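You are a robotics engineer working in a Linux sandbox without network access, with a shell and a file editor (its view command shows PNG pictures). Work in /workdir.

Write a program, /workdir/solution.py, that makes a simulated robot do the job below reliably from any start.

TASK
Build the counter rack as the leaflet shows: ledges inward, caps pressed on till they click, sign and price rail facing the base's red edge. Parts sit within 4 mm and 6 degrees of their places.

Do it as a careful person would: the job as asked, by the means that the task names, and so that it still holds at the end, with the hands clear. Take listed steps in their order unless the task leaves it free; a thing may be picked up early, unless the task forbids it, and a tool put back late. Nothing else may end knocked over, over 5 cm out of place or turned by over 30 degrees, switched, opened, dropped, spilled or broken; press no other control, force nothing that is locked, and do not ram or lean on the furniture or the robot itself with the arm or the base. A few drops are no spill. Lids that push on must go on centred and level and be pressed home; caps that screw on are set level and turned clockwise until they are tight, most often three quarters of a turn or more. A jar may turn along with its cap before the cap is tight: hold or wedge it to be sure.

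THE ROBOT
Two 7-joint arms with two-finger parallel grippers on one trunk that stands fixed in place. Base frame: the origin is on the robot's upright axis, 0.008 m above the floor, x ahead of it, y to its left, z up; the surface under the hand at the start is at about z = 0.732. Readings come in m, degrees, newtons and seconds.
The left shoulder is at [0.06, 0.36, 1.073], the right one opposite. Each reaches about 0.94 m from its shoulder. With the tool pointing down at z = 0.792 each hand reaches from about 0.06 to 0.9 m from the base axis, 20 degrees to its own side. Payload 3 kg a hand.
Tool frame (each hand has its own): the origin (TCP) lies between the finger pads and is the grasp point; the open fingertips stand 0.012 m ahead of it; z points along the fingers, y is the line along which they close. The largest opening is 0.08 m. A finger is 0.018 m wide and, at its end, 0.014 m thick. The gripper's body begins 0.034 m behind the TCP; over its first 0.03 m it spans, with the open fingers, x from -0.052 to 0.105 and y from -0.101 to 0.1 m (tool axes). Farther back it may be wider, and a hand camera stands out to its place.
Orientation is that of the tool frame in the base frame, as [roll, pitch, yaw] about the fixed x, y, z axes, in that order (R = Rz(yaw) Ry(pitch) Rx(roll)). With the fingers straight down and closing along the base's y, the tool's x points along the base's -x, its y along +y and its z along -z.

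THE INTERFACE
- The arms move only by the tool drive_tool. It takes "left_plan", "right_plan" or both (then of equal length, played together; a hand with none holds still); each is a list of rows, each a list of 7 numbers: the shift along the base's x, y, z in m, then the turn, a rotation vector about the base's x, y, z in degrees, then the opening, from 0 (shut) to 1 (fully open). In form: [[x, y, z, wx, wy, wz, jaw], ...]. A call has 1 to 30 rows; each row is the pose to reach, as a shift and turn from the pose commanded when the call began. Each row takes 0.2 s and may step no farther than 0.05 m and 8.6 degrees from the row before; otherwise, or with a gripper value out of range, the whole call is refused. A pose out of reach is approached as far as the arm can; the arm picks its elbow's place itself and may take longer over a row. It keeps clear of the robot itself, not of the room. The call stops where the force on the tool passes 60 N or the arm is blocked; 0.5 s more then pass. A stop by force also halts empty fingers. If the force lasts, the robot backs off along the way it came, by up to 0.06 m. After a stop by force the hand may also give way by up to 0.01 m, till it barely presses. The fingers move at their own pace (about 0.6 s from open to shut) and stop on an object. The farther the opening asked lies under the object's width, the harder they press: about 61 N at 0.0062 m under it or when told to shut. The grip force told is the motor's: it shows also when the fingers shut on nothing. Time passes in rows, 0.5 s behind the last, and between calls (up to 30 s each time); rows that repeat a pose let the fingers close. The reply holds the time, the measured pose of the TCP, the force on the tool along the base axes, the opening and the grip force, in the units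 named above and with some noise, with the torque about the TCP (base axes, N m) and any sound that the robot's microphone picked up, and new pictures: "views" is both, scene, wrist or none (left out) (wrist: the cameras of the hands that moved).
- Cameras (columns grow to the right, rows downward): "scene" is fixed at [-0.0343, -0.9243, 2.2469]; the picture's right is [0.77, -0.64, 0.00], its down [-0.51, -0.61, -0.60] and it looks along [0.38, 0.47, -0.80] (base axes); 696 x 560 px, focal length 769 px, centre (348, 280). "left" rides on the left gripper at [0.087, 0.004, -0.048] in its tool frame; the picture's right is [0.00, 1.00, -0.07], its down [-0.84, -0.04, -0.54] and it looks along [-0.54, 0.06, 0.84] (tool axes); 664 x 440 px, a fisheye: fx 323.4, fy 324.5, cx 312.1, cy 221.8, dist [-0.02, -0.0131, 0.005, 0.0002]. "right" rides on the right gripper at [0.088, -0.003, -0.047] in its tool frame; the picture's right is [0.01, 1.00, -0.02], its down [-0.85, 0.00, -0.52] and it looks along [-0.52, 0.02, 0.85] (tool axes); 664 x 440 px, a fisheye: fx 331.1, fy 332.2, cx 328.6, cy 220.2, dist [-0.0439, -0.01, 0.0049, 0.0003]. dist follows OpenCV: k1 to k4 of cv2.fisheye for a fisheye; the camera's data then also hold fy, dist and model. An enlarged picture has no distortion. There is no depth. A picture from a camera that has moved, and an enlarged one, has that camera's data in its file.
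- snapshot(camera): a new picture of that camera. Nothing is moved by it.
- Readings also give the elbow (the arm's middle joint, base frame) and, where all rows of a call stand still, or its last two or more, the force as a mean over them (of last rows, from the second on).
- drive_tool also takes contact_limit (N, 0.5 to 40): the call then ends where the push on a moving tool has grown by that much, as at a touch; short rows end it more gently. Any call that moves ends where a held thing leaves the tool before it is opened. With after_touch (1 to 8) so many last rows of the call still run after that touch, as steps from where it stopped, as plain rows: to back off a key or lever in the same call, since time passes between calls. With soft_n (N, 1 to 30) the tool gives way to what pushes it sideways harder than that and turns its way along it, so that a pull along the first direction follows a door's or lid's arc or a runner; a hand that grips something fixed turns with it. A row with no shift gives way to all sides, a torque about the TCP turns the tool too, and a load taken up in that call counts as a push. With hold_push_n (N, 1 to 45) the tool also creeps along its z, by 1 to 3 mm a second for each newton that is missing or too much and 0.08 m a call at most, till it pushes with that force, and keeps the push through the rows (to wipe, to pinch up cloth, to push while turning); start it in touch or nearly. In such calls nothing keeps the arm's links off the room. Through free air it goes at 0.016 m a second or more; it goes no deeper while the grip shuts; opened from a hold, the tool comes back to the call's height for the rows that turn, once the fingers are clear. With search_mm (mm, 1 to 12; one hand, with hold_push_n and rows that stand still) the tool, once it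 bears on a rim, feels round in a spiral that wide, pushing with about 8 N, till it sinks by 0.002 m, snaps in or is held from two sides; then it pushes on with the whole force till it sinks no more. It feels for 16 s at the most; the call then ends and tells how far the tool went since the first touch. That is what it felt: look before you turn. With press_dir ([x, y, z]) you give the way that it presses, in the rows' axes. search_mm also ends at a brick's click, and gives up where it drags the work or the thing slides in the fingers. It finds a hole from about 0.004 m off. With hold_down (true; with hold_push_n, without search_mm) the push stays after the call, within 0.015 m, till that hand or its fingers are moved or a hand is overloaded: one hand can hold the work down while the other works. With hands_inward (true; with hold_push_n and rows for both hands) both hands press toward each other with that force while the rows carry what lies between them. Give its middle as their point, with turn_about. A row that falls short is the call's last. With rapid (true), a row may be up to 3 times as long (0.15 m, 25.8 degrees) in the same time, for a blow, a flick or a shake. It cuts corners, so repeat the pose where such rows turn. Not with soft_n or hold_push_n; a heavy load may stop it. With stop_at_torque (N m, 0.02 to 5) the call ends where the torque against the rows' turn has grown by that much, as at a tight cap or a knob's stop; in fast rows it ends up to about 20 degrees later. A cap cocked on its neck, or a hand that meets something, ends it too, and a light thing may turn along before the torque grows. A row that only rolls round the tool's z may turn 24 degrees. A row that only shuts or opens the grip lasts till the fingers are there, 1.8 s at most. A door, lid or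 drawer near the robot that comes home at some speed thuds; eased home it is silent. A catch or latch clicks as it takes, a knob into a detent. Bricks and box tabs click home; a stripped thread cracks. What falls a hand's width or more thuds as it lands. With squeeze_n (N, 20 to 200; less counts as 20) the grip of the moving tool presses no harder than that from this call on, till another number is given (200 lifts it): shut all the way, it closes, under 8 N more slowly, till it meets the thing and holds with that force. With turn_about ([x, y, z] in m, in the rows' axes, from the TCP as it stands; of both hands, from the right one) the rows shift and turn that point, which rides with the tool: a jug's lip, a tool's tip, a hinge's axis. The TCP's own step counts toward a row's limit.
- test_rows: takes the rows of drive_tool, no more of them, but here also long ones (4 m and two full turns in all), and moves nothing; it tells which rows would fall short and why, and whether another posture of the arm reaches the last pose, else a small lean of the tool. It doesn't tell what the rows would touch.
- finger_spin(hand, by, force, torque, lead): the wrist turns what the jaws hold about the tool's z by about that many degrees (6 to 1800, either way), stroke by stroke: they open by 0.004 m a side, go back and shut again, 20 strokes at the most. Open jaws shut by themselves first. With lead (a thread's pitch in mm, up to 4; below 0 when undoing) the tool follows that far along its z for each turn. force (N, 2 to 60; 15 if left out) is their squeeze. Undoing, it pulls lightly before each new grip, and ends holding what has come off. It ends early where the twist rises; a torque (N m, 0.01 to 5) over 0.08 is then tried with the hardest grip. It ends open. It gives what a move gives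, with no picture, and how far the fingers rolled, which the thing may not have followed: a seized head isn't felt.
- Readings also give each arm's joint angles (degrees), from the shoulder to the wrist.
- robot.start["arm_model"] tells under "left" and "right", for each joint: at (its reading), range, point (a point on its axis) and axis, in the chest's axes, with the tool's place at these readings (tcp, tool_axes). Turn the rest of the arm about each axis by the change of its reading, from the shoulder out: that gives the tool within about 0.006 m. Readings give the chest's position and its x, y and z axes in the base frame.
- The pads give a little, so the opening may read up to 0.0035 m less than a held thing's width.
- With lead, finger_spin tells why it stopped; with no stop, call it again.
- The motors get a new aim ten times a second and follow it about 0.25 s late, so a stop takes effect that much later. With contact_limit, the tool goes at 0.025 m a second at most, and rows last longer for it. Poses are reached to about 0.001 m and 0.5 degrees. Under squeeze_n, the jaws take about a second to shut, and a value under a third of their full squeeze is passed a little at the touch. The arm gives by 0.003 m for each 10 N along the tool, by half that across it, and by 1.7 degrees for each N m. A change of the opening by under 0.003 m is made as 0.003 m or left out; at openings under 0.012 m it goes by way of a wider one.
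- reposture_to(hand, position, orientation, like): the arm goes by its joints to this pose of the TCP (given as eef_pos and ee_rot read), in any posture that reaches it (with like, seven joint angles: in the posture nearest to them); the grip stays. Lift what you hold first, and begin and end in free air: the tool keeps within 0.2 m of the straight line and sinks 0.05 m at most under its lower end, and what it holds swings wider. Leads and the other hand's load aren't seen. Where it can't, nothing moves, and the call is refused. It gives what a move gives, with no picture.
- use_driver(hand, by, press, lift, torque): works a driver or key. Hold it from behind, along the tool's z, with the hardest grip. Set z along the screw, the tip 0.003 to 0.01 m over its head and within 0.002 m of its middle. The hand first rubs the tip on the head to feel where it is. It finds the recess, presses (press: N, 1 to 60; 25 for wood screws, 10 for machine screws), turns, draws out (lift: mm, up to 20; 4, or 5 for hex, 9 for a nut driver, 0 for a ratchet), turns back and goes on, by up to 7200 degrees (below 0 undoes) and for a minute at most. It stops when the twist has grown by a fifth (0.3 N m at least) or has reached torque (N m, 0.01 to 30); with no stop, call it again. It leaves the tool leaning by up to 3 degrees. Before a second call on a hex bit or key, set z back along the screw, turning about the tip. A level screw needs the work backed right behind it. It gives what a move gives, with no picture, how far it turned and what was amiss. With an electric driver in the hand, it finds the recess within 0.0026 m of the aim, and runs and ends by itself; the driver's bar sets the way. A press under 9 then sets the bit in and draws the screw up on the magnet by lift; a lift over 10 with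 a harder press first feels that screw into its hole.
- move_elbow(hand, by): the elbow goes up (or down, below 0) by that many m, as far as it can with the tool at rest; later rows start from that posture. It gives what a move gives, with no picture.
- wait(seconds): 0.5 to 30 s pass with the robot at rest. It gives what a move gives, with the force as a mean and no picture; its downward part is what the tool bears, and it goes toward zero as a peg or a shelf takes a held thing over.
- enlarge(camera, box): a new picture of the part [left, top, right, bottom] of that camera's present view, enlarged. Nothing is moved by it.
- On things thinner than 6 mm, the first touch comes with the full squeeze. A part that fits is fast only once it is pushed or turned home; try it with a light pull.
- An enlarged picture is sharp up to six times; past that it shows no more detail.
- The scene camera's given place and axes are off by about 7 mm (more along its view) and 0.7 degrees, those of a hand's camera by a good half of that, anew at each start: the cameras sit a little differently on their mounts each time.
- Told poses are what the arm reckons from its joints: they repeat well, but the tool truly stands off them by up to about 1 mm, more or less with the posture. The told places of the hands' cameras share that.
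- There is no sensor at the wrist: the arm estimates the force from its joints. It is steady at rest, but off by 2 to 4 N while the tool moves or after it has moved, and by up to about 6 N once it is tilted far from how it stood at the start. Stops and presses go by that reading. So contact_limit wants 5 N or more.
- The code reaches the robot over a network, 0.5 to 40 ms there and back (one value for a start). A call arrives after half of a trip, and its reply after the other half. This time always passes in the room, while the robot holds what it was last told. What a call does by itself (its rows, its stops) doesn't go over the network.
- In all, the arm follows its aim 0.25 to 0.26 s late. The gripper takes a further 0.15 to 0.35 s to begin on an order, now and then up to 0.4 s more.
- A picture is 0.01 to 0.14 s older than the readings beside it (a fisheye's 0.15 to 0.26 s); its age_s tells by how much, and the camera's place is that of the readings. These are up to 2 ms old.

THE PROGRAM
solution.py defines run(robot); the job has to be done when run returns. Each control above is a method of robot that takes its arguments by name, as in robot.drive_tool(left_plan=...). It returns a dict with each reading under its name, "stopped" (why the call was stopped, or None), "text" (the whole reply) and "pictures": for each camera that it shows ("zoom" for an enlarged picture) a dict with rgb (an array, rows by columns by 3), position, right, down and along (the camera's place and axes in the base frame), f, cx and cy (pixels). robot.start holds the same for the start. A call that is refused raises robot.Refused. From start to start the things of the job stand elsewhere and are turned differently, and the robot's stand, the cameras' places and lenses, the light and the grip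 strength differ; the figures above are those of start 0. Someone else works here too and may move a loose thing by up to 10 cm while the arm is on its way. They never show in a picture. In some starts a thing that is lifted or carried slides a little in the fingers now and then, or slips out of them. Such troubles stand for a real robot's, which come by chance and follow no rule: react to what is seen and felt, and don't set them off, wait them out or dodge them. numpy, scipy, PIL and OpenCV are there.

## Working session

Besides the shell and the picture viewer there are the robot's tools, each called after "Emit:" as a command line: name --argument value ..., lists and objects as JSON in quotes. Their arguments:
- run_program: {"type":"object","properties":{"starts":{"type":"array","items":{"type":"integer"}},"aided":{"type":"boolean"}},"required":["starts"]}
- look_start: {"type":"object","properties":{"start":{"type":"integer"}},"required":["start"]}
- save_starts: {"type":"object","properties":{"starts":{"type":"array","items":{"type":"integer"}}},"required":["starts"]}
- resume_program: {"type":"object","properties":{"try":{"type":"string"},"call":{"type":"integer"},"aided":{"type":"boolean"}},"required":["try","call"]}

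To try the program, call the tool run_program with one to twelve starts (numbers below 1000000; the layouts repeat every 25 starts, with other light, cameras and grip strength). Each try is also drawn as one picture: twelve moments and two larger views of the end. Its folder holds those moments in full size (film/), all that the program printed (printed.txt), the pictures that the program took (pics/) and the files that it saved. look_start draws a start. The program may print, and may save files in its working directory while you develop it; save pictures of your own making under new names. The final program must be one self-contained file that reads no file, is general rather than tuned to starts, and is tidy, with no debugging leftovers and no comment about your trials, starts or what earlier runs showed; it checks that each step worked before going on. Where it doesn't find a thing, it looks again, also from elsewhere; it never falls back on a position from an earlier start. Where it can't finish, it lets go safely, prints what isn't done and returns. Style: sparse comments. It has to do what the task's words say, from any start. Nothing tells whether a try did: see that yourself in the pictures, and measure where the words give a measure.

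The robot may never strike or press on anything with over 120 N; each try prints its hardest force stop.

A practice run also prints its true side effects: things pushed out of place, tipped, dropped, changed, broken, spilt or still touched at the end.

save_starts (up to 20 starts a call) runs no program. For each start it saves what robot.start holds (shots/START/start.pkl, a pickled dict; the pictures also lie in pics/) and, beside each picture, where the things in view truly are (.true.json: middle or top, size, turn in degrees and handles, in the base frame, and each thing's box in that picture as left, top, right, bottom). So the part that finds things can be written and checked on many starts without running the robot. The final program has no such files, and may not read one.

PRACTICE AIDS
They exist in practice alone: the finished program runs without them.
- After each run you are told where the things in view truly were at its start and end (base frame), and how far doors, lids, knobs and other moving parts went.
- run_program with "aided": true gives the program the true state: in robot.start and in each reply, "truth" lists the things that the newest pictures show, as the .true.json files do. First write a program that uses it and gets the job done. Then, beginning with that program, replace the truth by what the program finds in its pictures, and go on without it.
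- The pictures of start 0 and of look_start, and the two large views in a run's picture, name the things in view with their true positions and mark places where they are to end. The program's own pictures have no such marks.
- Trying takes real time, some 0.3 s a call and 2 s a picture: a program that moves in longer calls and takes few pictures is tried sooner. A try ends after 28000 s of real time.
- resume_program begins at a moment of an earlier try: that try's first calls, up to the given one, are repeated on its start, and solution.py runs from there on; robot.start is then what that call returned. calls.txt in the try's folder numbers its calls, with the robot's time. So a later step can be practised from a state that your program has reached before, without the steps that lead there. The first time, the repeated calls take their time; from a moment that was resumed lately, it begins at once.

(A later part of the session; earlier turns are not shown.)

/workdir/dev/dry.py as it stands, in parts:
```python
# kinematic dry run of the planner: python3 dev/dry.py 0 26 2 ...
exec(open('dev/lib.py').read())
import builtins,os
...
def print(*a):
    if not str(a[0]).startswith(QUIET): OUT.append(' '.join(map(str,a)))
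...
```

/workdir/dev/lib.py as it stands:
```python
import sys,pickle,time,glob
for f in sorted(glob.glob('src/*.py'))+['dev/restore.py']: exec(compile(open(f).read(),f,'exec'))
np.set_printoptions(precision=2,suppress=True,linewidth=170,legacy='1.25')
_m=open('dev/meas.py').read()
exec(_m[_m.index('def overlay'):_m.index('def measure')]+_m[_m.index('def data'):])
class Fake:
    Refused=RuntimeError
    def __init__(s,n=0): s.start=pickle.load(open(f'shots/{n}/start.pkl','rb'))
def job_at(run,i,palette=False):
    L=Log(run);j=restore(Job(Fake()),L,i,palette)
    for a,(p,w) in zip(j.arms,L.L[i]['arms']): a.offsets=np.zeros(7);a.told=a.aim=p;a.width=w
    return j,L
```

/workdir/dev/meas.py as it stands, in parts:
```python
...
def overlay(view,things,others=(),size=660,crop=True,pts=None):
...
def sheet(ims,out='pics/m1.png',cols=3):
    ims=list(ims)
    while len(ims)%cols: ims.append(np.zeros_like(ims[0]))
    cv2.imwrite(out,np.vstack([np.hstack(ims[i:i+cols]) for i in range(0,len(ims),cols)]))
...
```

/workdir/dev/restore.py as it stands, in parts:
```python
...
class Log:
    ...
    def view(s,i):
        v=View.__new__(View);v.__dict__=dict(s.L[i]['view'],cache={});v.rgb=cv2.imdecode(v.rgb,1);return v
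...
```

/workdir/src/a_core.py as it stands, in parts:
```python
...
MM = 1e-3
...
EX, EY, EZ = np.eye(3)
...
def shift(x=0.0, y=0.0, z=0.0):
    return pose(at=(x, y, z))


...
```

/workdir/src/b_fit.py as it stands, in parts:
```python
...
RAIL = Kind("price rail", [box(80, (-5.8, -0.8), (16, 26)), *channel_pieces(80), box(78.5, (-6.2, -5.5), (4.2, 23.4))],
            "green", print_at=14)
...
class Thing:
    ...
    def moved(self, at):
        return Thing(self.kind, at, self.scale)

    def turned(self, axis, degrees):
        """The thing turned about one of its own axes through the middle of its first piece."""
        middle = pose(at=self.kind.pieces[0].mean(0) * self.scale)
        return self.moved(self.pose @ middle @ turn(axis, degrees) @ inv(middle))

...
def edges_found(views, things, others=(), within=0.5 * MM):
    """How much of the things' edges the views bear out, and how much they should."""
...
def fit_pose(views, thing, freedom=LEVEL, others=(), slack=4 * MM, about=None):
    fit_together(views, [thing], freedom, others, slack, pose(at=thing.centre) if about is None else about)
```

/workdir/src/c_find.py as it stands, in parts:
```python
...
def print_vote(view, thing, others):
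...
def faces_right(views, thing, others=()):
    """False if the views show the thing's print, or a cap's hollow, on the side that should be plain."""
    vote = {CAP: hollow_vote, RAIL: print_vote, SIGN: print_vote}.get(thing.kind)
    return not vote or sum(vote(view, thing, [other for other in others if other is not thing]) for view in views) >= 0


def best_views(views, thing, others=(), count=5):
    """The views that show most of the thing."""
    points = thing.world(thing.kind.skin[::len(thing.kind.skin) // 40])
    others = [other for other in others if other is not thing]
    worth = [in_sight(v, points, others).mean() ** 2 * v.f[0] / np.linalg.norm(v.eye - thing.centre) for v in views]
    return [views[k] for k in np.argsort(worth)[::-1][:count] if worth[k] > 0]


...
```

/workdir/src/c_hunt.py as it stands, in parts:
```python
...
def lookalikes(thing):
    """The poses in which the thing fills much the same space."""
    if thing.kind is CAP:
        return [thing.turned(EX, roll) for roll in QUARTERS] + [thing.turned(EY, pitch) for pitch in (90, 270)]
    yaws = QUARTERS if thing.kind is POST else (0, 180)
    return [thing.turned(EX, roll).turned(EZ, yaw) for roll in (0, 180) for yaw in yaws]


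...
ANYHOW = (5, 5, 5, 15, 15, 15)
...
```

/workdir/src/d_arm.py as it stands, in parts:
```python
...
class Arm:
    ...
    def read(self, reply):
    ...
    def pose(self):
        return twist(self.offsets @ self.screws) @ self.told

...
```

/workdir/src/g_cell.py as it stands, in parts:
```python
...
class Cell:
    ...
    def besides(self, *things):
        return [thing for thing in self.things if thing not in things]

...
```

View /workdir/pics/m1.png

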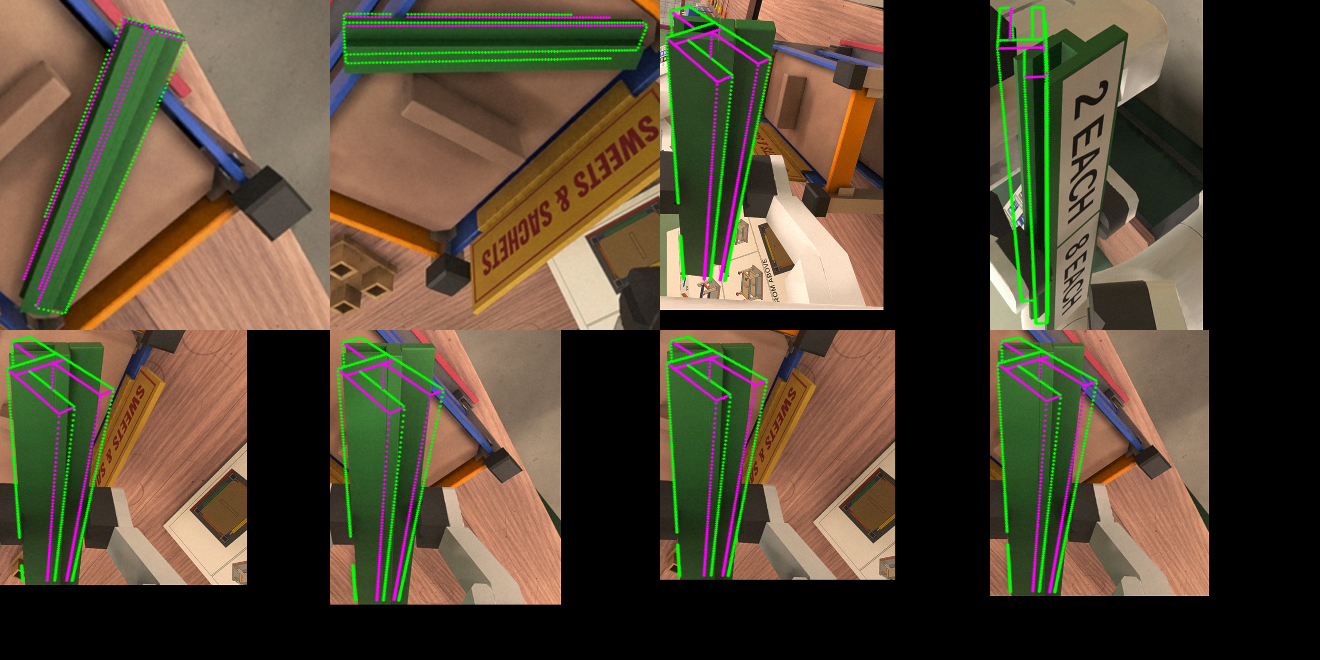

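```bash
cd /workdir && export OMP_NUM_THREADS=1; cat > dev/t.py <<'E'
exec(open('dev/lib.py').read())
j,L=job_at('032_152',226,True);t=next(t for t in j.loose if t.kind is RAIL);known=j.besides(t)
V=[L.view(i) for i in range(217,224)]
B=best_views(V,t,known);print([V.index(v)+217 for v in B])
ims=[overlay(v,[t],known,330,pts=t.corners) for v in V[3:]]
G=[g.turned(EX,r) for g in lookalikes(t) for r in range(-40,41,20)]
G=[g.moved(g.pose@shift(x*MM,y*MM,z*MM)) for g in G for x in (-5,5) for y in (-4,4) for z in (-4,4)]
for g in G: fit_pose(B,g,ANYHOW,known)
S=sorted([(*edges_found(B,[g],known),k) for k,g in enumerate(G)],key=lambda a:.55*a[1]-a[0])
for a,c,k in S[:5]+S[10:60:10]: print(round(a/c,2),round(c),G[k].centre*1e3,G[k].pose[2,:3],G[k].pose[:3,0],faces_right(B,G[k],known))
print(t.centre*1e3,t.pose[2,:3],t.pose[:3,0],edges_found(B,[t],known))
g=G[S[0][2]];ims+=[overlay(v,[g],known,330,pts=t.corners) for v in V[3:]]
print([print_vote(v,g,known) for v in B])
sheet(ims,cols=4)
E
python3 dev/t.py
```

```text
[223, 222, 221, 217, 219]
0.72 140 [628.92  33.82 902.03] [-0.11  0.96 -0.24] [ 0.7   0.7  -0.11] True
0.73 121 [623.79  39.51 902.06] [-0.11  0.74  0.66] [ 0.7   0.7  -0.11] True
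0.71 121 [623.48  39.21 902.12] [-0.11  0.74  0.66] [ 0.7   0.7  -0.11] True
0.68 125 [624.39  38.97 902.52] [-0.11  0.92  0.38] [ 0.7   0.7  -0.11] True
0.66 140 [629.5   34.43 901.93] [-0.11  0.96 -0.24] [ 0.7   0.7  -0.11] True
0.61 149 [623.7   39.89 902.58] [ 0.11 -0.99  0.13] [-0.7  -0.7   0.11] False
0.59 97 [623.36  40.   891.05] [-0.11  0.96  0.27] [ 0.7   0.7  -0.11] True
0.55 147 [624.64  42.88 894.58] [ 0.11 -0.97 -0.21] [-0.7  -0.7   0.11] False
0.54 148 [622.29  40.54 894.96] [ 0.11 -0.97 -0.21] [-0.7  -0.7   0.11] False
0.5 72 [622.66  40.48 883.11] [-0.12  0.89  0.43] [ 0.71  0.69 -0.12] True
[623.02  39.91 897.85] [-0.13  0.99 -0.04] [ 0.7   0.7  -0.13] (70.35745134689881, 123.04596989222392)
[0.38668946772525187, 0.8810846717029449, 0.7852901140862774, 0.8087446678801893, 0.43569774017129936]
```

View /workdir/pics/m1.png

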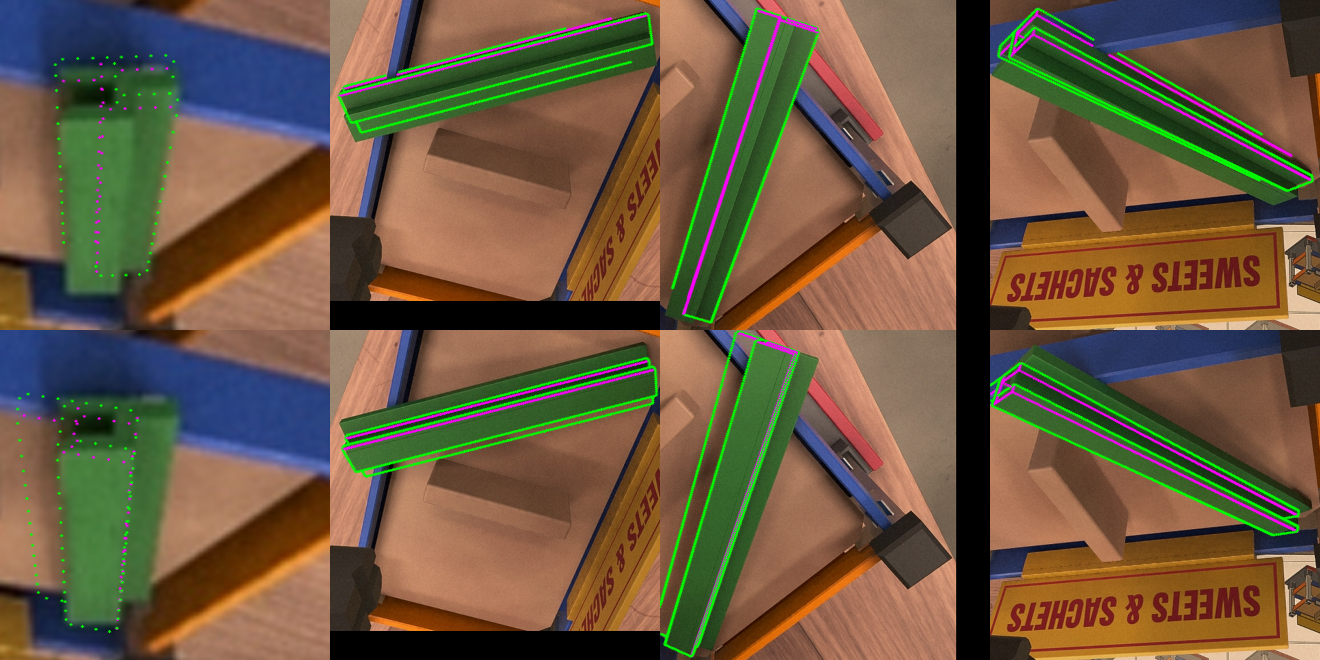

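```bash
cd /workdir && cat mk.sh && cat dev/opts.py && wc -l src/*.py
```

```text
cat src/*.py dev/restore.py dev/debug.py dev/opts.py > solution.py && python3 -c "import solution"
   217 src/a_core.py
   355 src/b_fit.py
   212 src/c_find.py
   109 src/c_fine.py
   147 src/c_hunt.py
   254 src/d_arm.py
   295 src/e_plan.py
   112 src/f_rack.py
   265 src/g_cell.py
   347 src/h_handle.py
   286 src/j_job.py
  2599 total
```

```bash
cd /workdir && cat src/j_job.py
```

```text
# ---------------------------------------------------------------- the job

PATIENCE = 50


def footprint(points):
    return cv2.convexHull(np.float32(points[:, :2] / MM))


def cross(a, b):
    return cv2.intersectConvexConvex(a, b)[0] > 0


class Job(Fitter):
    def __init__(self, robot):
        super().__init__(robot)
        self.sited, self.doubtful, self.cleared = False, False, set()

    @property
    def dear(self):
        """The cost from which a change of grip is better than going straight to the seat."""
        return 9 + MISSED * sum(len(arm.misses) for arm in self.arms)

    def strays(self):
        """The loose things that have tumbled or lie on the rack, the topmost first."""
        base = footprint(self.rack.base.corners)
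        found = [thing for thing in self.loose if tilt_of(thing.pose) > 8 or cross(footprint(thing.corners), base)]
        return sorted(found, key=lambda thing: -thing.centre[2])

    def covers_others(self, thing):
        return any(cross(footprint(thing.corners), footprint(other.corners))
                   for other in [self.rack.base, *self.loose] if other is not thing)

    def places_aside(self, arm, thing, hold):
        for rest in sorted(thing.kind.resting_poses(), key=lambda T: -T[2, :3] @ thing.pose[2, :3])[:3]:
            yield from self.handy_places(arm, thing, hold, rest[:3, :3])

    def set_down_somewhere(self, arm, places):
        """Sets the held thing down at the first of the places that it has a way to; False if there is none."""
        room, tried = self.room(), []
        for place in places:
            if all(np.any(np.greater(apart(place, other), (0.03, 20))) for other in tried):
                if room.route(arm, arm.aim, raised(place, 0.04) @ inv(arm.grip)):
                    self.set_down(arm, place)
                    return True
                tried.append(place)
            if len(tried) > 12:
                break
        return False

    def take_away(self, thing):
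        """Takes a thing that is in the way, if a hand can and has room to put it aside."""
        for arm in self.arms[::1 if thing.kind in (BOARD, RAIL, SIGN) else -1]:
            _, grasp = best_grasp(self.source(arm, thing, all_grasps(thing)))
            if grasp and next(self.places_aside(arm, thing, grasp), None) is not None:
                self.take(arm, thing, grasp)
                self.cleared.add(thing)
                return True
        return False

    def remoteness(self, centre):
        """What it costs the hands to build the rack there."""
        return sum((max(0, np.linalg.norm((centre - arm.shoulder)[:2]) - easy) / 0.02) ** 2
                   for arm, easy in zip(self.arms, (0.72, 0.685)))

    def plan_site(self):
        """Where to slide the base so that both hands reach it: its poses on the way and the ground it covers."""
        base, best = self.rack.base, (np.inf,)
        outline = base.world(box(0.103, 0.148, 0.0))
        others = [(thing.kind, footprint(thing.corners)) for thing in self.besides(*self.rack.things)]
        for x, y, bent in itertools.product(np.arange(0.56, 0.75, 0.005), np.arange(-0.12, 0.15, 0.005), (0, 1)):
            move = np.append((x, y) - base.pose[:2, 3], 0)
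            cost = self.remoteness(base.pose[:3, 3] + move) + np.linalg.norm(move) + 2 * abs(move[1]) + 0.1 * bent
            if cost < best[0] and self.bench.margin(outline + move).min() > 0:
                moves = [0 * move, move * (1, 1 - bent, 1), move]
                ground = [np.vstack([base.corners + a, outline + b]) for a, b in zip(moves, moves[1:])]
                cost += sum({LONG: 1, SHORT: 1, CAP: 0.7, BOARD: 3}.get(kind, np.inf) for kind, hull in others
                            if any(cross(hull, footprint(points)) for points in ground))
                if cost < best[0]:
                    best = cost, [pose(at=m) @ base.pose for m in moves], ground
        if best[0] == np.inf:
            raise Trouble("the base can't be brought within reach")
        return best[1:]

    def slide_base(self, way):
        base, room = self.rack.base, self.room(*self.rack.things)
        for arm in self.arms:
            grasps = [grasp for grasp in grasps_for(BASE, self.scale) if arm.side * base.pose[1, :3] @ grasp.tool[:3, 3] > 0]
            _, grasp = best_grasp(self.source(arm, base, grasps), Station(room, arm, grasps, carrying(grasps, way)))
            if grasp:
                self.seize(arm, base, grasp)
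        stops = [raised(way[0], 4 * MM), *(raised(T, 4 * MM) for T in way[1:]), way[-1]]
        moves = filled_in([way[0], *stops], 7 * MM) @ inv(way[0])
        holders = [arm for arm in self.arms if not arm.jaw]
        base.lost = True
        if not holders or drive_arms(self.robot, {arm: moves @ arm.aim for arm in holders}):
            raise Trouble("the base does not slide")
        base.lost = False
        for thing in self.rack.things:
            thing.pose = moves[-1] @ thing.pose
        for arm in holders:
            arm.let_go()
            arm.go(raised(arm.aim, 0.04))
            arm.lookout = None
        self.check_rack(2)

    def prepare_site(self):
        """Clears the base's way and the space round it, and then slides it within reach of both hands."""
        base = self.rack.base
        way, ground = self.plan_site()
        self.planned = finished_rack(base.moved(way[-1])).things[:-2]
        self.reserved = [self.planned[0].world(box(0.11, 0.17, 0.0)), *ground]
        print('base',base.pose[:2,3],[T[:2,3] for T in way[1:]],round(self.remoteness(way[-1][:3,3]),1))
        for thing in self.strays() + sorted(self.loose, key=lambda thing: (-thing.radius, thing.centre[1])):
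            in_way = any(cross(footprint(thing.corners), footprint(points)) for points in ground)
            if (in_way or self.shut_in(thing)) and self.take_away(thing):
                return
            if in_way:
                raise Trouble(f"a {thing.kind.name} can't be cleared out of the base's way")
        self.slide_base(way)
        self.sited, self.reserved = apart(base.pose, way[-1])[0] < 0.012, self.reserved[:1]

    def shut_in(self, thing):
        """Whether the finished rack would stand too close to the thing to take it."""
        if np.linalg.norm(thing.centre - self.planned[0].centre) > 0.35 or thing.kind is POST:
            return False
        arm, grasps = self.nearer_arm(thing.centre), all_grasps(thing)
        built_in = [self.rack.base, *(post for post in self.things if post.kind is POST)]
        free, hemmed = (best_grasp(self.source(arm, thing, grasps, self.room(*built_in, parts=parts)))[0]
                        for parts in ([], self.planned))
        return hemmed > free + (20 if thing in self.cleared else 2.5)

    def fetch(self, seats):
        """Takes the next part, after any that has strayed or is about to be shut in."""
        kind = seats[0].kind
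        due = [thing for thing in self.loose if thing.kind is kind]
        if kind is POST and any(self.shut_in(thing) and self.take_away(thing) for thing in self.loose):
            return
        for thing in self.strays():
            if thing in due and (plan := self.choose([thing], seats)):
                break
            if self.covers_others(thing) and self.take_away(thing):
                return
        else:
            plan = self.choose(due, seats)
        if kind in (SIGN, RAIL) and due[0].in_stand and (not plan or plan[2].cost > 1.4) and self.draw_stand():
            return
        if plan:
            arm, thing, grasp, seats = plan
            self.take(arm, thing, grasp)
            self.deliver(arm, seats)
        elif not any(self.draw_clear(thing) for thing in due if not thing.in_stand):
            for thing in due:
                thing.lost = True
            raise Trouble(f"no hand can take a {kind.name}")

    def choose(self, things, seats):
        """Which part to take, and how: arm, thing, grasp and the seats that it is meant for."""
        plans, grasps = {}, all_grasps(things[0]) if len(things) == 1 else grasps_for(seats[0].kind, self.scale)
        for arm in self.arms:
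            sources = [self.source(arm, thing, grasps) for thing in things]
            for target, seat, _ in self.targets(arm, grasps, seats):
                for i, source in enumerate(sources):
                    cost, grasp = best_grasp(target, source)
                    if cost < plans.get((i, seats.index(seat)), [np.inf])[0]:
                        plans[i, seats.index(seat)] = cost, arm, things[i], grasp, [seat]
        costs = [[plans.get((i, j), [99])[0] for j in range(len(seats))] for i in range(len(things))]
        print('   costs',np.round(costs,1).tolist())
        chosen = [plans[pair] for pair in zip(*linear_sum_assignment(costs)) if pair in plans and plans[pair][0] < self.dear]
        if chosen:
            return min(chosen, key=lambda plan: np.linalg.norm(plan[2].centre - plan[1].shoulder))[1:]
        plans = [(*self.plan_detour(arm, thing, seats), seats) for arm in self.arms for thing in things]
        cost, *plan = min(plans, key=first)
        return plan if cost < np.inf else None

    def plan_detour(self, arm, thing, seats):
        """Cost and way to take a thing that has to change its grip before it can be mounted."""
        best = np.inf, arm, thing, None
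        source = self.source(arm, thing, all_grasps(thing))
        for _ in range(25):
            cost, grasp = best_grasp(source)
            if cost >= best[0]:
                break
            cost += 0 if from_above(grasp) else min(self.plan_passing(arm, grasp, seats)[0], 30)
            best = min(best, (cost, arm, thing, grasp), key=first)
            source.shun(hover(thing, grasp, 0), np.inf)
        return best

    def deliver(self, arm, seats):
        """Mounts the held thing, or changes the grip on it, or puts it aside if it isn't due."""
        thing = arm.held
        if self.sited and seats and thing.kind is seats[0].kind:
            cost, seat, symmetry = min(((best_grasp(target)[0], seat, symmetry) for target, seat, symmetry
                                        in self.targets(arm, [arm.hold], seats, 1.2 * MM)), key=first)
            if cost < np.inf and arm.balks < 2:
                return self.mount(arm, seat, symmetry)
            if from_above(arm.hold) and self.set_down_somewhere(arm, self.places_to_regrip(arm, seats)):
                return
            if self.pass_over(arm, seats):
                return
        if not self.set_down_somewhere(arm, self.places_aside(arm, thing, arm.hold)):
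            raise Trouble(f"there is no room to put a {thing.kind.name} down")

    def places_to_regrip(self, arm, seats):
        """Places to stand the held thing on, from which a hand can take it straight to a seat."""
        thing, grasps = arm.held, grasps_for(arm.held.kind, self.scale)
        targets = [target for taker in self.arms for target, _, _ in self.targets(taker, grasps, seats)]
        targets, tried = [target for target in targets if best_grasp(target)[1]], []
        for place in self.handy_places(arm, thing, arm.hold, np.eye(3), (0.06, 0.035, 0.021)):
            if all(np.any(np.greater(apart(place, other), (0.03, 40))) for other in tried):
                tried.append(place)
                stood = thing.moved(place)
                sources = {taker: self.source(taker, stood, grasps, self.room(parts=[stood])) for taker in self.arms}
                if any(best_grasp(target, sources[target.arm])[0] < min(best_grasp(target)[0] + 2, self.dear - 0.5)
                       for target in targets):
                    yield place

    def step(self):
        """Does what the state of the work calls for next."""
        holder = next((arm for arm in self.arms if arm.held), None)
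        for arm in self.arms:
            if not arm.held and not arm.jaw:
                arm.let_go()
        if not self.palette:
            self.survey()
        elif self.lost:
            self.search(max(self.lost, key=lambda thing: thing.radius))
        elif self.doubtful:
            self.check_rack(4 if self.rack.things[1:] else 2)
            self.doubtful = False
            if self.sited and not self.rack.things[1:]:
                self.sited = apart(self.rack.base.pose, self.planned[0].pose)[0] < 0.015
        elif holder:
            self.deliver(holder, self.rack.open_seats())
        elif not self.sited:
            self.prepare_site()
        else:
            self.fetch(self.rack.open_seats())

    def build(self):
        """Works till the rack is complete and looked over, or till it makes no more headway."""
        headway, patience = 0, PATIENCE
        while patience > 0:
            patience -= 1
            try:
                if not self.palette or self.rack.open_seats() or self.lost:
                    self.step()
                else:
                    self.check_rack(4)
                    if self.rack.sign.tilt < 5:
                        return True
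                    self.straighten(self.rack.sign)
            except Exception as trouble:
                print(f"Setback: {trouble}")
                if not isinstance(trouble,Trouble): print(__import__('traceback').format_exc()[-900:])
                self.doubtful, patience = bool(self.palette), patience - 2
            if self.rack and len(self.rack.things) + self.sited > headway:
                headway, patience = len(self.rack.things) + self.sited, PATIENCE
                for arm in self.arms:
                    arm.misses.clear()
        return False

    def withdraw(self):
        for arm in sorted(self.arms, key=lambda arm: not arm.held):
            try:
                if arm.held:
                    self.deliver(arm, [])
                elif not arm.jaw:
                    arm.let_go()
                self.park(arm)
            except (Trouble, self.robot.Refused) as trouble:
                print(f"Setback: {trouble}")


def run(robot):
    job = Job(robot)
    done = job.build()
    job.withdraw()
    if done:
        print("The rack is built.")
    elif job.rack:
        print("Not done:", ", ".join(seat.name for seat in job.rack.seats if not seat.thing) or "the last check")
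    else:
        print("Not done: the whole rack, as its parts were not found")
```

```bash
cd /workdir && cat src/h_handle.py
```

```text
# ---------------------------------------------------------------- handling

DRAWN = 36 * MM


class Fitter(Cell):
    """Takes, passes, sets down and mounts parts."""

    def __init__(self, robot):
        super().__init__(robot)
        self.reserved, self.planned = [], []

    def source(self, arm, thing, grasps, room=None):
        tools = [[hover(thing, grasp, by) for by in (0.04, 0)] for grasp in grasps]
        return Station(room or self.room(), arm, grasps, tools)

    def targets(self, arm, grasps, seats, leeway=0.0):
        room, barred = self.room(), [undercuts(seats[0].kind, grasp) for grasp in grasps]
        for seat, symmetry in itertools.product(seats, seats[0].kind.symmetries):
            target = Station(room, arm, grasps, carrying(grasps, seat.way(symmetry)), leeway)
            target.effort[np.flatnonzero(barred)] = np.inf
            yield target, seat, symmetry

    def look_again(self, arm, thing, within):
        """Makes sure that the thing still stands as the plan took it to."""
        expected = thing.pose
        if not self.confirm([self.glance(arm, thing.corners)], thing):
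            thing.lost = True
            raise Trouble(f"a {thing.kind.name} is not where it was")
        if np.any(np.greater(apart(thing.pose, expected), (within, within / MM))):
            raise Trouble(f"a {thing.kind.name} stands otherwise than it seemed")

    def seize(self, arm, thing, grasp):
        """Shuts the fingers on the thing, after a last look at it."""
        with arm.attempt(hover(thing, grasp, 0)):
            self.travel(arm, hover(thing, grasp, 0.04))
            self.look_again(arm, thing, 6 * MM)
            roomy = self.room().finger_gap(hover(thing, grasp, 2 * MM), opening(grasp.width, True)) > 2.9 * MM
            arm.jaw = opening(grasp.width, roomy)
            arm.go(hover(thing, grasp, 0.024))
            arm.trim(0.7 * MM)
            if arm.reaches(hover(thing, grasp, -0.8 * MM * (tilt_of(thing.pose) > 8)), 5 * MM):
                arm.set_jaw(0.0)
                print('   width %.1f %.1f'%(arm.width*1e3,grasp.width*1e3))
                if max(MM, 0.6 * grasp.width - 3 * MM) < arm.width < grasp.width + 4.5 * MM:
                    return
                arm.set_jaw(opening(max(grasp.width, arm.width)))
            thing.lost = True
            arm.go(hover(thing, grasp, 0.04))
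            raise Trouble(f"the fingers missed a {thing.kind.name}")

    def take(self, arm, thing, grasp):
        print('take',thing.kind.name,arm.hand,thing.centre,round(tilt_of(thing.pose)),grasp.tool[:3,3]*1e3,grasp.tool[:3,2])
        self.seize(arm, thing, grasp)
        thing.taken_from = thing.pose
        lift = (hover(thing, grasp, 0.035) - hover(thing, grasp, 0))[:3, 3]
        arm.take_hold(thing, grasp)
        # A leaning grip swings the thing's foot aside, and its stand with it: bring both back first.
        swung = (thing.pose - thing.taken_from)[:3, 3] * (1, 1, 0)
        if np.linalg.norm(swung) > 3 * MM:
            arm.go(pose(at=-swung) @ arm.aim, step=5 * MM)
        arm.go(pose(at=lift) @ arm.aim, step=8 * MM)
        if tilt_of(thing.taken_from) > 8:
            self.check_grip(arm, [self.glance(arm, thing.corners)], rolled=True)

    def rake(self, thing, move, riders, width=0.0, asides=(0, -0.03, 0.03, -0.06, 0.06, -0.09, 0.09)):
        """Draws a thing along with the fingertips, and with it the riders; False if the hand has no room for it."""
        arm, room = self.nearer_arm(thing.centre), self.room(thing)
        grasps = hooks(thing, move, width, asides)
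        way = [raised(thing.pose, 0.05), thing.pose, pose(at=move + 3.5 * MM * unit(move)) @ thing.pose]
        _, hook = best_grasp(Station(room, arm, grasps, carrying(grasps, way[:2])),
                             Station(self.room(*riders), arm, grasps, carrying(grasps, way[1:])))
        if not hook:
            return False
        ((above, hooked, drawn),) = carrying([hook], way)
        print('rake',thing.kind.name,move*1e3,hooked[:3,3],hooked[:3,2],hooked[:3,0],round(hook.cost,1))
        with arm.attempt(hooked):
            arm.open_wide()
            self.travel(arm, above)
            self.look_again(arm, thing, 3 * MM)
            arm.set_jaw(opening(width))
            arm.trim()
            arm.reaches(hooked)
            if apart(arm.pose, hooked)[0] < 7 * MM:
                arm.go(hooked)
                arm.reaches(drawn, 2 * MM)
                for rider in riders:
                    rider.pose = pose(at=move) @ rider.pose
            arm.go(pose(at=-2 * MM * unit(move)) @ arm.aim, raised(arm.aim, 0.05), step=0.012)
            self.look_again(arm, thing, 0.015)
        return True

    def draw_clear(self, thing):
        """Draws a thing that no hand can take a little way toward open bench; False if there is no way to."""
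        room = Room(self.besides(thing))
        toward = self.nearer_arm(thing.centre).shoulder + 0.62 * EX - thing.centre
        headings = sorted((turn(EZ, yaw)[:3, 0] for yaw in range(0, 360, 15)), key=lambda heading: -heading @ toward)
        for move in (length * heading for length in (0.07, 0.035) for heading in headings):
            way = filled_in([raised(thing.pose, 2 * MM), pose(at=move + 2 * MM * EZ) @ thing.pose], 4 * MM)
            gaps = [room.gap(thing.moved(T)) for T in way]
            free = min(gaps) >= min(gaps[0] - 0.5 * MM, 2 * MM) and self.bench.margin(thing.centre + move) > 0.02
            if free and self.rake(thing, move, [thing]):
                return True
        return False

    def draw_stand(self):
        """Draws the stand of the sign a little nearer, by the price rail in it; False if it can come no nearer."""
        riders = [thing for thing in self.things if thing.kind is SIGN_STAND or thing.kind is not POST and thing.in_stand]
        room = Room(self.besides(*riders))
        for rail in (thing for thing in riders if thing.kind is RAIL):
            inward = unit(rail.pose[:3, 1] * rail.local(self.nearer_arm(rail.centre).shoulder)[1] * (1, 1, 0))
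            for length in np.arange(DRAWN - (rail.pose - rail.home)[:3, 3] @ inward, 0.012, -4 * MM):
                if all(room.gap(rider.moved(pose(at=length * inward) @ rider.pose)) > 3 * MM for rider in riders):
                    return self.rake(rail, length * inward, riders, 0.045, [0])
        return False

    def check_grip(self, arm, views, rolled=False):
        """Measures how the thing sits between the fingers; True if it has slid."""
        thing, tool, others = arm.held, arm.pose, self.besides(arm.held)
        play, corners = 0.4 * len(views) ** 2, thing.corners
        worth, best = best_fit(views, [thing.moved(thing.pose)], (play, 0.25, play, 0.25, play, 0.25), others, 2.5 * MM, tool)
        each = [support([view], [best], others) for view in views]
        if min(each) < 0.8:
            guesses = [thing.moved(tool @ shift(x * MM, 0, z * MM) @ turn(EY, pitch) @ arm.grip)
                       for x, z, pitch in itertools.product((-6, 0, 6), (0, 5), range(-15, 16, 5))]
            if rolled:
                guesses += [thing.turned(thing.kind.length, roll) for roll in range(-60, 61, 15)]
            play = 3 if rolled else 0.25
            slid_worth, slid = best_fit(views, guesses, (4, play, 4, 2 * play, 4, play), others, 4 * MM, tool)
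            gains = np.subtract([support([view], [slid], others) for view in views], each)
            if slid_worth > worth + 0.1: print('   slid',round(worth,2),round(slid_worth,2),gains)
            if slid_worth > worth + 0.1 and gains.mean() > 0.08 and gains[0] > (0.05 if thing.kind is CAP else -0.05):
                worth, best = slid_worth, slid
        D=inv(tool)@best.pose@inv(arm.grip);print('   grip %.2f'%worth,np.array(each),D[:3,3]*1e3,np.degrees(rotvec(D[:3,:3])))
        if worth > CLEAR:
            arm.grip, thing.pose = inv(tool) @ best.pose, best.pose
        return np.abs(thing.corners - corners).max() > 2 * MM

    def line_up(self, arm):
        """Measures the rack against the hand, and returns the pictures."""
        near, far = self.watch(arm, np.vstack([self.rack.corners, arm.held.corners]))
        before=self.rack.base.pose;aim=far.pose
        worth = self.rack.track([near], self.things, 2.5 * MM)
        self.rack.register(far, self.things)
        print('   track %.2f %.2f'%(worth,support([far],self.rack.things[:5],self.things)),(self.rack.base.pose-before)[:2,3]*1e3,round(apart(self.rack.base.pose,before)[1],2),round(apart(aim,far.pose)[1],2))
        if max(worth, support([far], self.rack.things[:5], self.things)) < CLEAR:
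            raise Trouble("the rack has moved")
        self.rack.take_up_play([near, far], self.things)
        return [near, far]

    def advance(self, arm, seat, symmetry, k, passed):
        """Lines the held thing up and brings it along one leg of the seat's way."""
        beside, between = (k == n and seat.steps[1][0] > 0 for n in (1, 2))
        for nudge in (0, 1.5, -1.5) if beside else (0, 0):
            views = self.line_up(arm)
            if not between and self.check_grip(arm, views) and beside:
                # Down here the posts hide too much of a beam to tell how it has slid.
                arm.go(passed[0])
                self.check_grip(arm, self.line_up(arm))
            (tools,) = carrying([arm.hold], seat.way(shift(x=nudge * MM) @ symmetry))
            if not best_grasp(Station(self.room(), arm, [arm.hold], [tools], (1.5 + abs(nudge) + between) * MM))[1]:
                raise Trouble(f"the {seat.name} has shifted in the fingers")
            arm.go(tools[k])
            arm.trim(0.4 * MM if beside else 0.6 * MM)
            passed[k:], force = [tools[k]], arm.force
            arrived = arm.reaches(tools[k + 1]) or print('   touch',k,nudge,arm.force,(arm.pose-tools[k+1])[:3,3]*1e3) or arm.reaches(tools[k + 1])
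            D=inv(seat.way(symmetry)[k+1])@arm.held.pose;print('   leg',k,D[:3,3]*1e3,np.degrees(rotvec(D[:3,:3])),arm.force)
            if arrived and not (beside and np.linalg.norm((arm.force - force)[:2]) > 7):
                arm.grip = arm.grip @ shift(x=-nudge * MM)
                return
            arm.go(tools[k], step=0.012)
        raise Trouble(f"the {seat.name} does not go in")

    def press_home(self, arm):
        """Presses down, harder and harder, till a click is heard; False if it jams instead."""
        top = arm.aim
        while not arm.heard_click and arm.force[2] < 52 and (top - arm.pose)[2, 3] < 8 * MM and apart(top, arm.aim)[0] < 0.055:
            if arm.drive([raised(arm.aim, -2.5 * MM)]):
                break
        jammed = not arm.heard_click and (top - arm.pose)[2, 3] < 4 * MM
        print('   pressed',arm.heard_click,arm.force,(top-arm.pose)[2,3]*1e3)
        arm.go(top, step=6 * MM)
        return not jammed

    def press_with_tips(self, arm, cap):
        """Presses on the middle of a cap that has slid in the grip, with the lowest edge of the shut fingers."""
        edge = 9 * MM * np.clip(10 * arm.aim[2, 0], -1, 1)
        tool = pose(arm.aim[:3, :3], cap.frame(z=17)[:3, 3]) @ shift(edge, 0, -12 * MM)
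        arm.set_jaw(0.0)
        arm.go(raised(tool, 0.012))
        if arm.reaches(tool, 2 * MM):
            self.press_home(arm)
        arm.go(raised(tool, 0.04))
        arm.open_wide()

    def mount(self, arm, seat, symmetry):
        thing, passed = arm.held, []
        print('mount',seat.name,arm.hand)
        (tools,) = carrying([arm.hold], seat.way(symmetry))
        with arm.attempt(tools[-1]):
            self.travel(arm, tools[0])
            arm.heard = ""
            try:
                for k in range(len(tools) - 1):
                    self.advance(arm, seat, symmetry, k, passed)
                if thing.kind is CAP and not self.press_home(arm):
                    raise Trouble(f"the {seat.name} jams")
                arm.let_go()
                seat.thing, thing.pose = thing, seat.place() @ symmetry
            finally:
                arm.go(*passed[::-1], step=0.012)
        if thing.kind is CAP and not arm.heard_click:
            seat.thing, thing.lost = None, True
            self.press_with_tips(arm, thing)
            if not arm.heard_click:
                raise Trouble(f"the {seat.name} does not click")
            seat.thing, thing.lost = thing, False
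        near, far = self.watch(arm, self.rack.corners)
        self.rack.register(far, self.things)
        if not self.check_seat([near, far], seat):
            raise Trouble(f"the {seat.name} may not sit right")

    def straighten(self, seat):
        """Pushes a sign that has tipped forward on its beam back with one finger, and lets it settle slowly."""
        grasps, room = square_grasps(seat.kind, self.scale), self.room(seat.thing)
        way = [seat.place() @ shift(0, y * MM, z * MM) for y, z in ((0, 45), (0, 0), (13.5, 0), (5.5, 0))]
        _, grasp, arm = min(((*best_grasp(Station(room, arm, grasps, carrying(grasps, way), MM)), arm)
                             for arm in self.arms), key=first)
        if not grasp:
            raise Trouble(f"no hand reaches the {seat.name}")
        ((above, around, pushed, eased),) = carrying([grasp], way)
        print('straighten',arm.hand,grasp.tool[:3,3]*1e3)
        with arm.attempt(eased):
            arm.jaw = grasp.width + 16 * MM
            self.travel(arm, above)
            arm.trim()
            if arm.reaches(around):
                arm.reaches(pushed, MM)
                arm.go(eased, step=0.3 * MM)
            arm.go(around, above, step=6 * MM)

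    def meeting_spots(self):
        """Points in the air over the bench for passing things, each with a cost."""
        base, spots = self.rack.base, []
        for x, y, z in itertools.product((0.56, 0.64), (-0.24, -0.12, 0, 0.12, 0.24), (0.2, 0.33)):
            spot = np.array([x, y, self.bench.level + z])
            over_rack = np.all(np.abs(base.local(spot)[:2]) < (0.14, 0.19))
            if self.bench.margin(spot) > 0.05 and (z > 0.3 or not over_rack):
                spots.append((spot, over_rack + z))
        return spots

    def plan_passing(self, giver, hold, seats):
        """Cost, the other hand's grasp and where they can meet; a grasp that can mount the thing comes first."""
        taker = self.other(giver)
        grasps = square_grasps(seats[0].kind, self.scale)
        meeting = Meeting(self.meeting_spots(), giver, hold, taker, grasps)
        cost, grasp = min((best_grasp(target, meeting) for target, _, _ in self.targets(taker, grasps, seats)), key=first)
        if not grasp:
            cost, grasp = best_grasp(meeting)
            cost += 10
        return cost, grasp, meeting

    def pass_over(self, giver, seats):
        """Passes the held thing to the other hand; False if the hands have no way to meet."""
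        taker, thing, room = self.other(giver), giver.held, self.room()
        _, grasp, meeting = self.plan_passing(giver, giver.hold, seats)
        for _, place in meeting.ranked(grasp) if grasp else []:
            tools = place @ inv(giver.grip), place @ grasp.tool
            if (room.arm_gap(giver, tools[0]) >= AMPLE and room.arm_gap(taker, tools[1]) >= AMPLE
                    and Room(giver.limbs(tools[0])).hand_gap(taker, tools[1]) >= AMPLE
                    and Room(taker.limbs(tools[1])).hand_gap(giver, tools[0]) >= AMPLE):
                break
        else:
            return False
        print('pass',place[:3,3],tools[0][:3,2],tools[1][:3,2],grasp.tool[:3,3]*1e3)
        self.park(taker)
        self.follow(giver, tools[0])
        taker.jaw = opening(grasp.width, True)
        self.follow(taker, tools[1] @ shift(z=-0.05))
        self.check_grip(giver, self.look_together(giver, thing.corners), rolled=True)
        tool = thing.pose @ grasp.tool
        taker.go(tool @ shift(z=-0.03))
        taker.trim()
        if taker.reaches(tool):
            taker.set_jaw(0.0)
        print('   width %.1f %.1f'%(taker.width*1e3,grasp.width*1e3),taker.force)
        leaver = taker
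        if not taker.jaw and abs(taker.width - grasp.width) < 3 * MM:
            taker.take_hold(thing, grasp)
            leaver = giver
        leaver.let_go()
        leaver.go(leaver.aim @ shift(z=-0.05), step=0.012)
        self.park(leaver)
        if leaver is taker:
            raise Trouble(f"the other hand missed the {thing.kind.name}")
        return True

    def free_places(self, thing, attitude, clearance):
        """Poses for the thing on bare bench, those close to other things and to the thing itself first."""
        chart = Chart(*IN_REACH, 2 * MM)
        free = np.ones(chart.shape, np.uint8)
        for points in [*self.reserved, *(other.corners for other in self.besides(thing))]:
            cv2.fillConvexPoly(free, cv2.convexHull(np.int32(chart.pixel(points).round())), 0)
        space = ndimage.distance_transform_edt(np.pad(free, 1))[1:-1, 1:-1] * chart.step
        space = np.float32(np.minimum(space, self.bench.margin(chart.xy)))
        spots, places, costs = chart.xy[::4, ::4], [], []
        spots = spots[space[::4, ::4] >= min(clearance, space[::4, ::4].max())]
        for yaw in range(0, 360, 15):
            T = turn(EZ, yaw) @ pose(attitude)
            outline = thing.moved(T).world(np.vstack([thing.kind.skin[::25], thing.kind.corners]))
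            gaps = sample(space, chart.pixel(spots[:, None] + outline[:, :2]))
            cost = 6 * gaps.mean(1) + np.linalg.norm(spots - thing.pose[:2, 3], axis=1) + 3e-4 * apart(T, thing.pose)[1]
            cost += 0.5 * ramp(self.bench.margin(spots), 0.09, 0.02) ** 2
            places += [pose(T[:3, :3], (*spot, self.bench.level - outline[:, 2].min())) for spot in spots[gaps.min(1) > clearance]]
            costs += list(cost[gaps.min(1) > clearance])
        return np.reshape(places, (-1, 4, 4))[np.argsort(costs)]

    def handy_places(self, arm, thing, hold, attitude, clearances=(0.021,)):
        """The free places where the hand can set the thing down, and take it again once the rack stands."""
        room = self.room(thing, parts=self.planned)
        for clearance in clearances:
            places = self.free_places(thing, attitude, clearance)
            tools = np.stack([raised(places, 0.04), places], axis=1) @ inv(hold.grip)
            reach = np.linalg.norm(places[:, :2, 3] - arm.shoulder[:2], axis=1)
            easy = np.flatnonzero((reach < 0.77) & (arm.strain(tools[:, 1]) < 0.9))
            if len(easy):
                bare = Station(Room([], self.bench), arm, [hold], tools[easy[:1]], 2 * MM).crowding(0)
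                for k in sorted(easy[::len(easy) // 3000 + 1], key=lambda k: reach[k] > 0.7) if bare < np.inf else []:
                    if best_grasp(Station(room, arm, [hold], tools[[k]], 2 * MM * (bare > 0)))[0] < hold.cost + bare + 3:
                        yield places[k]

    def set_down(self, arm, place):
        thing = arm.held
        print('set down',thing.kind.name,place[:2,3],round(tilt_of(place)))
        with arm.attempt(place @ inv(arm.grip)):
            self.travel(arm, raised(place, 0.04) @ inv(arm.grip))
        self.check_grip(arm, [self.glance(arm, thing.corners)])
        arm.reaches(raised(place, 6 * MM) @ inv(arm.grip), 5 * MM)
        arm.reaches(raised(place, -0.5 * MM) @ inv(arm.grip), 2 * MM)
        arm.let_go()
        arm.go(raised(arm.aim, 0.04), step=0.012)
        thing.pose = place
        if not self.confirm([self.glance(arm, thing.corners)], thing):
            thing.lost = True
            raise Trouble(f"a {thing.kind.name} did not stay as it was set down")
```

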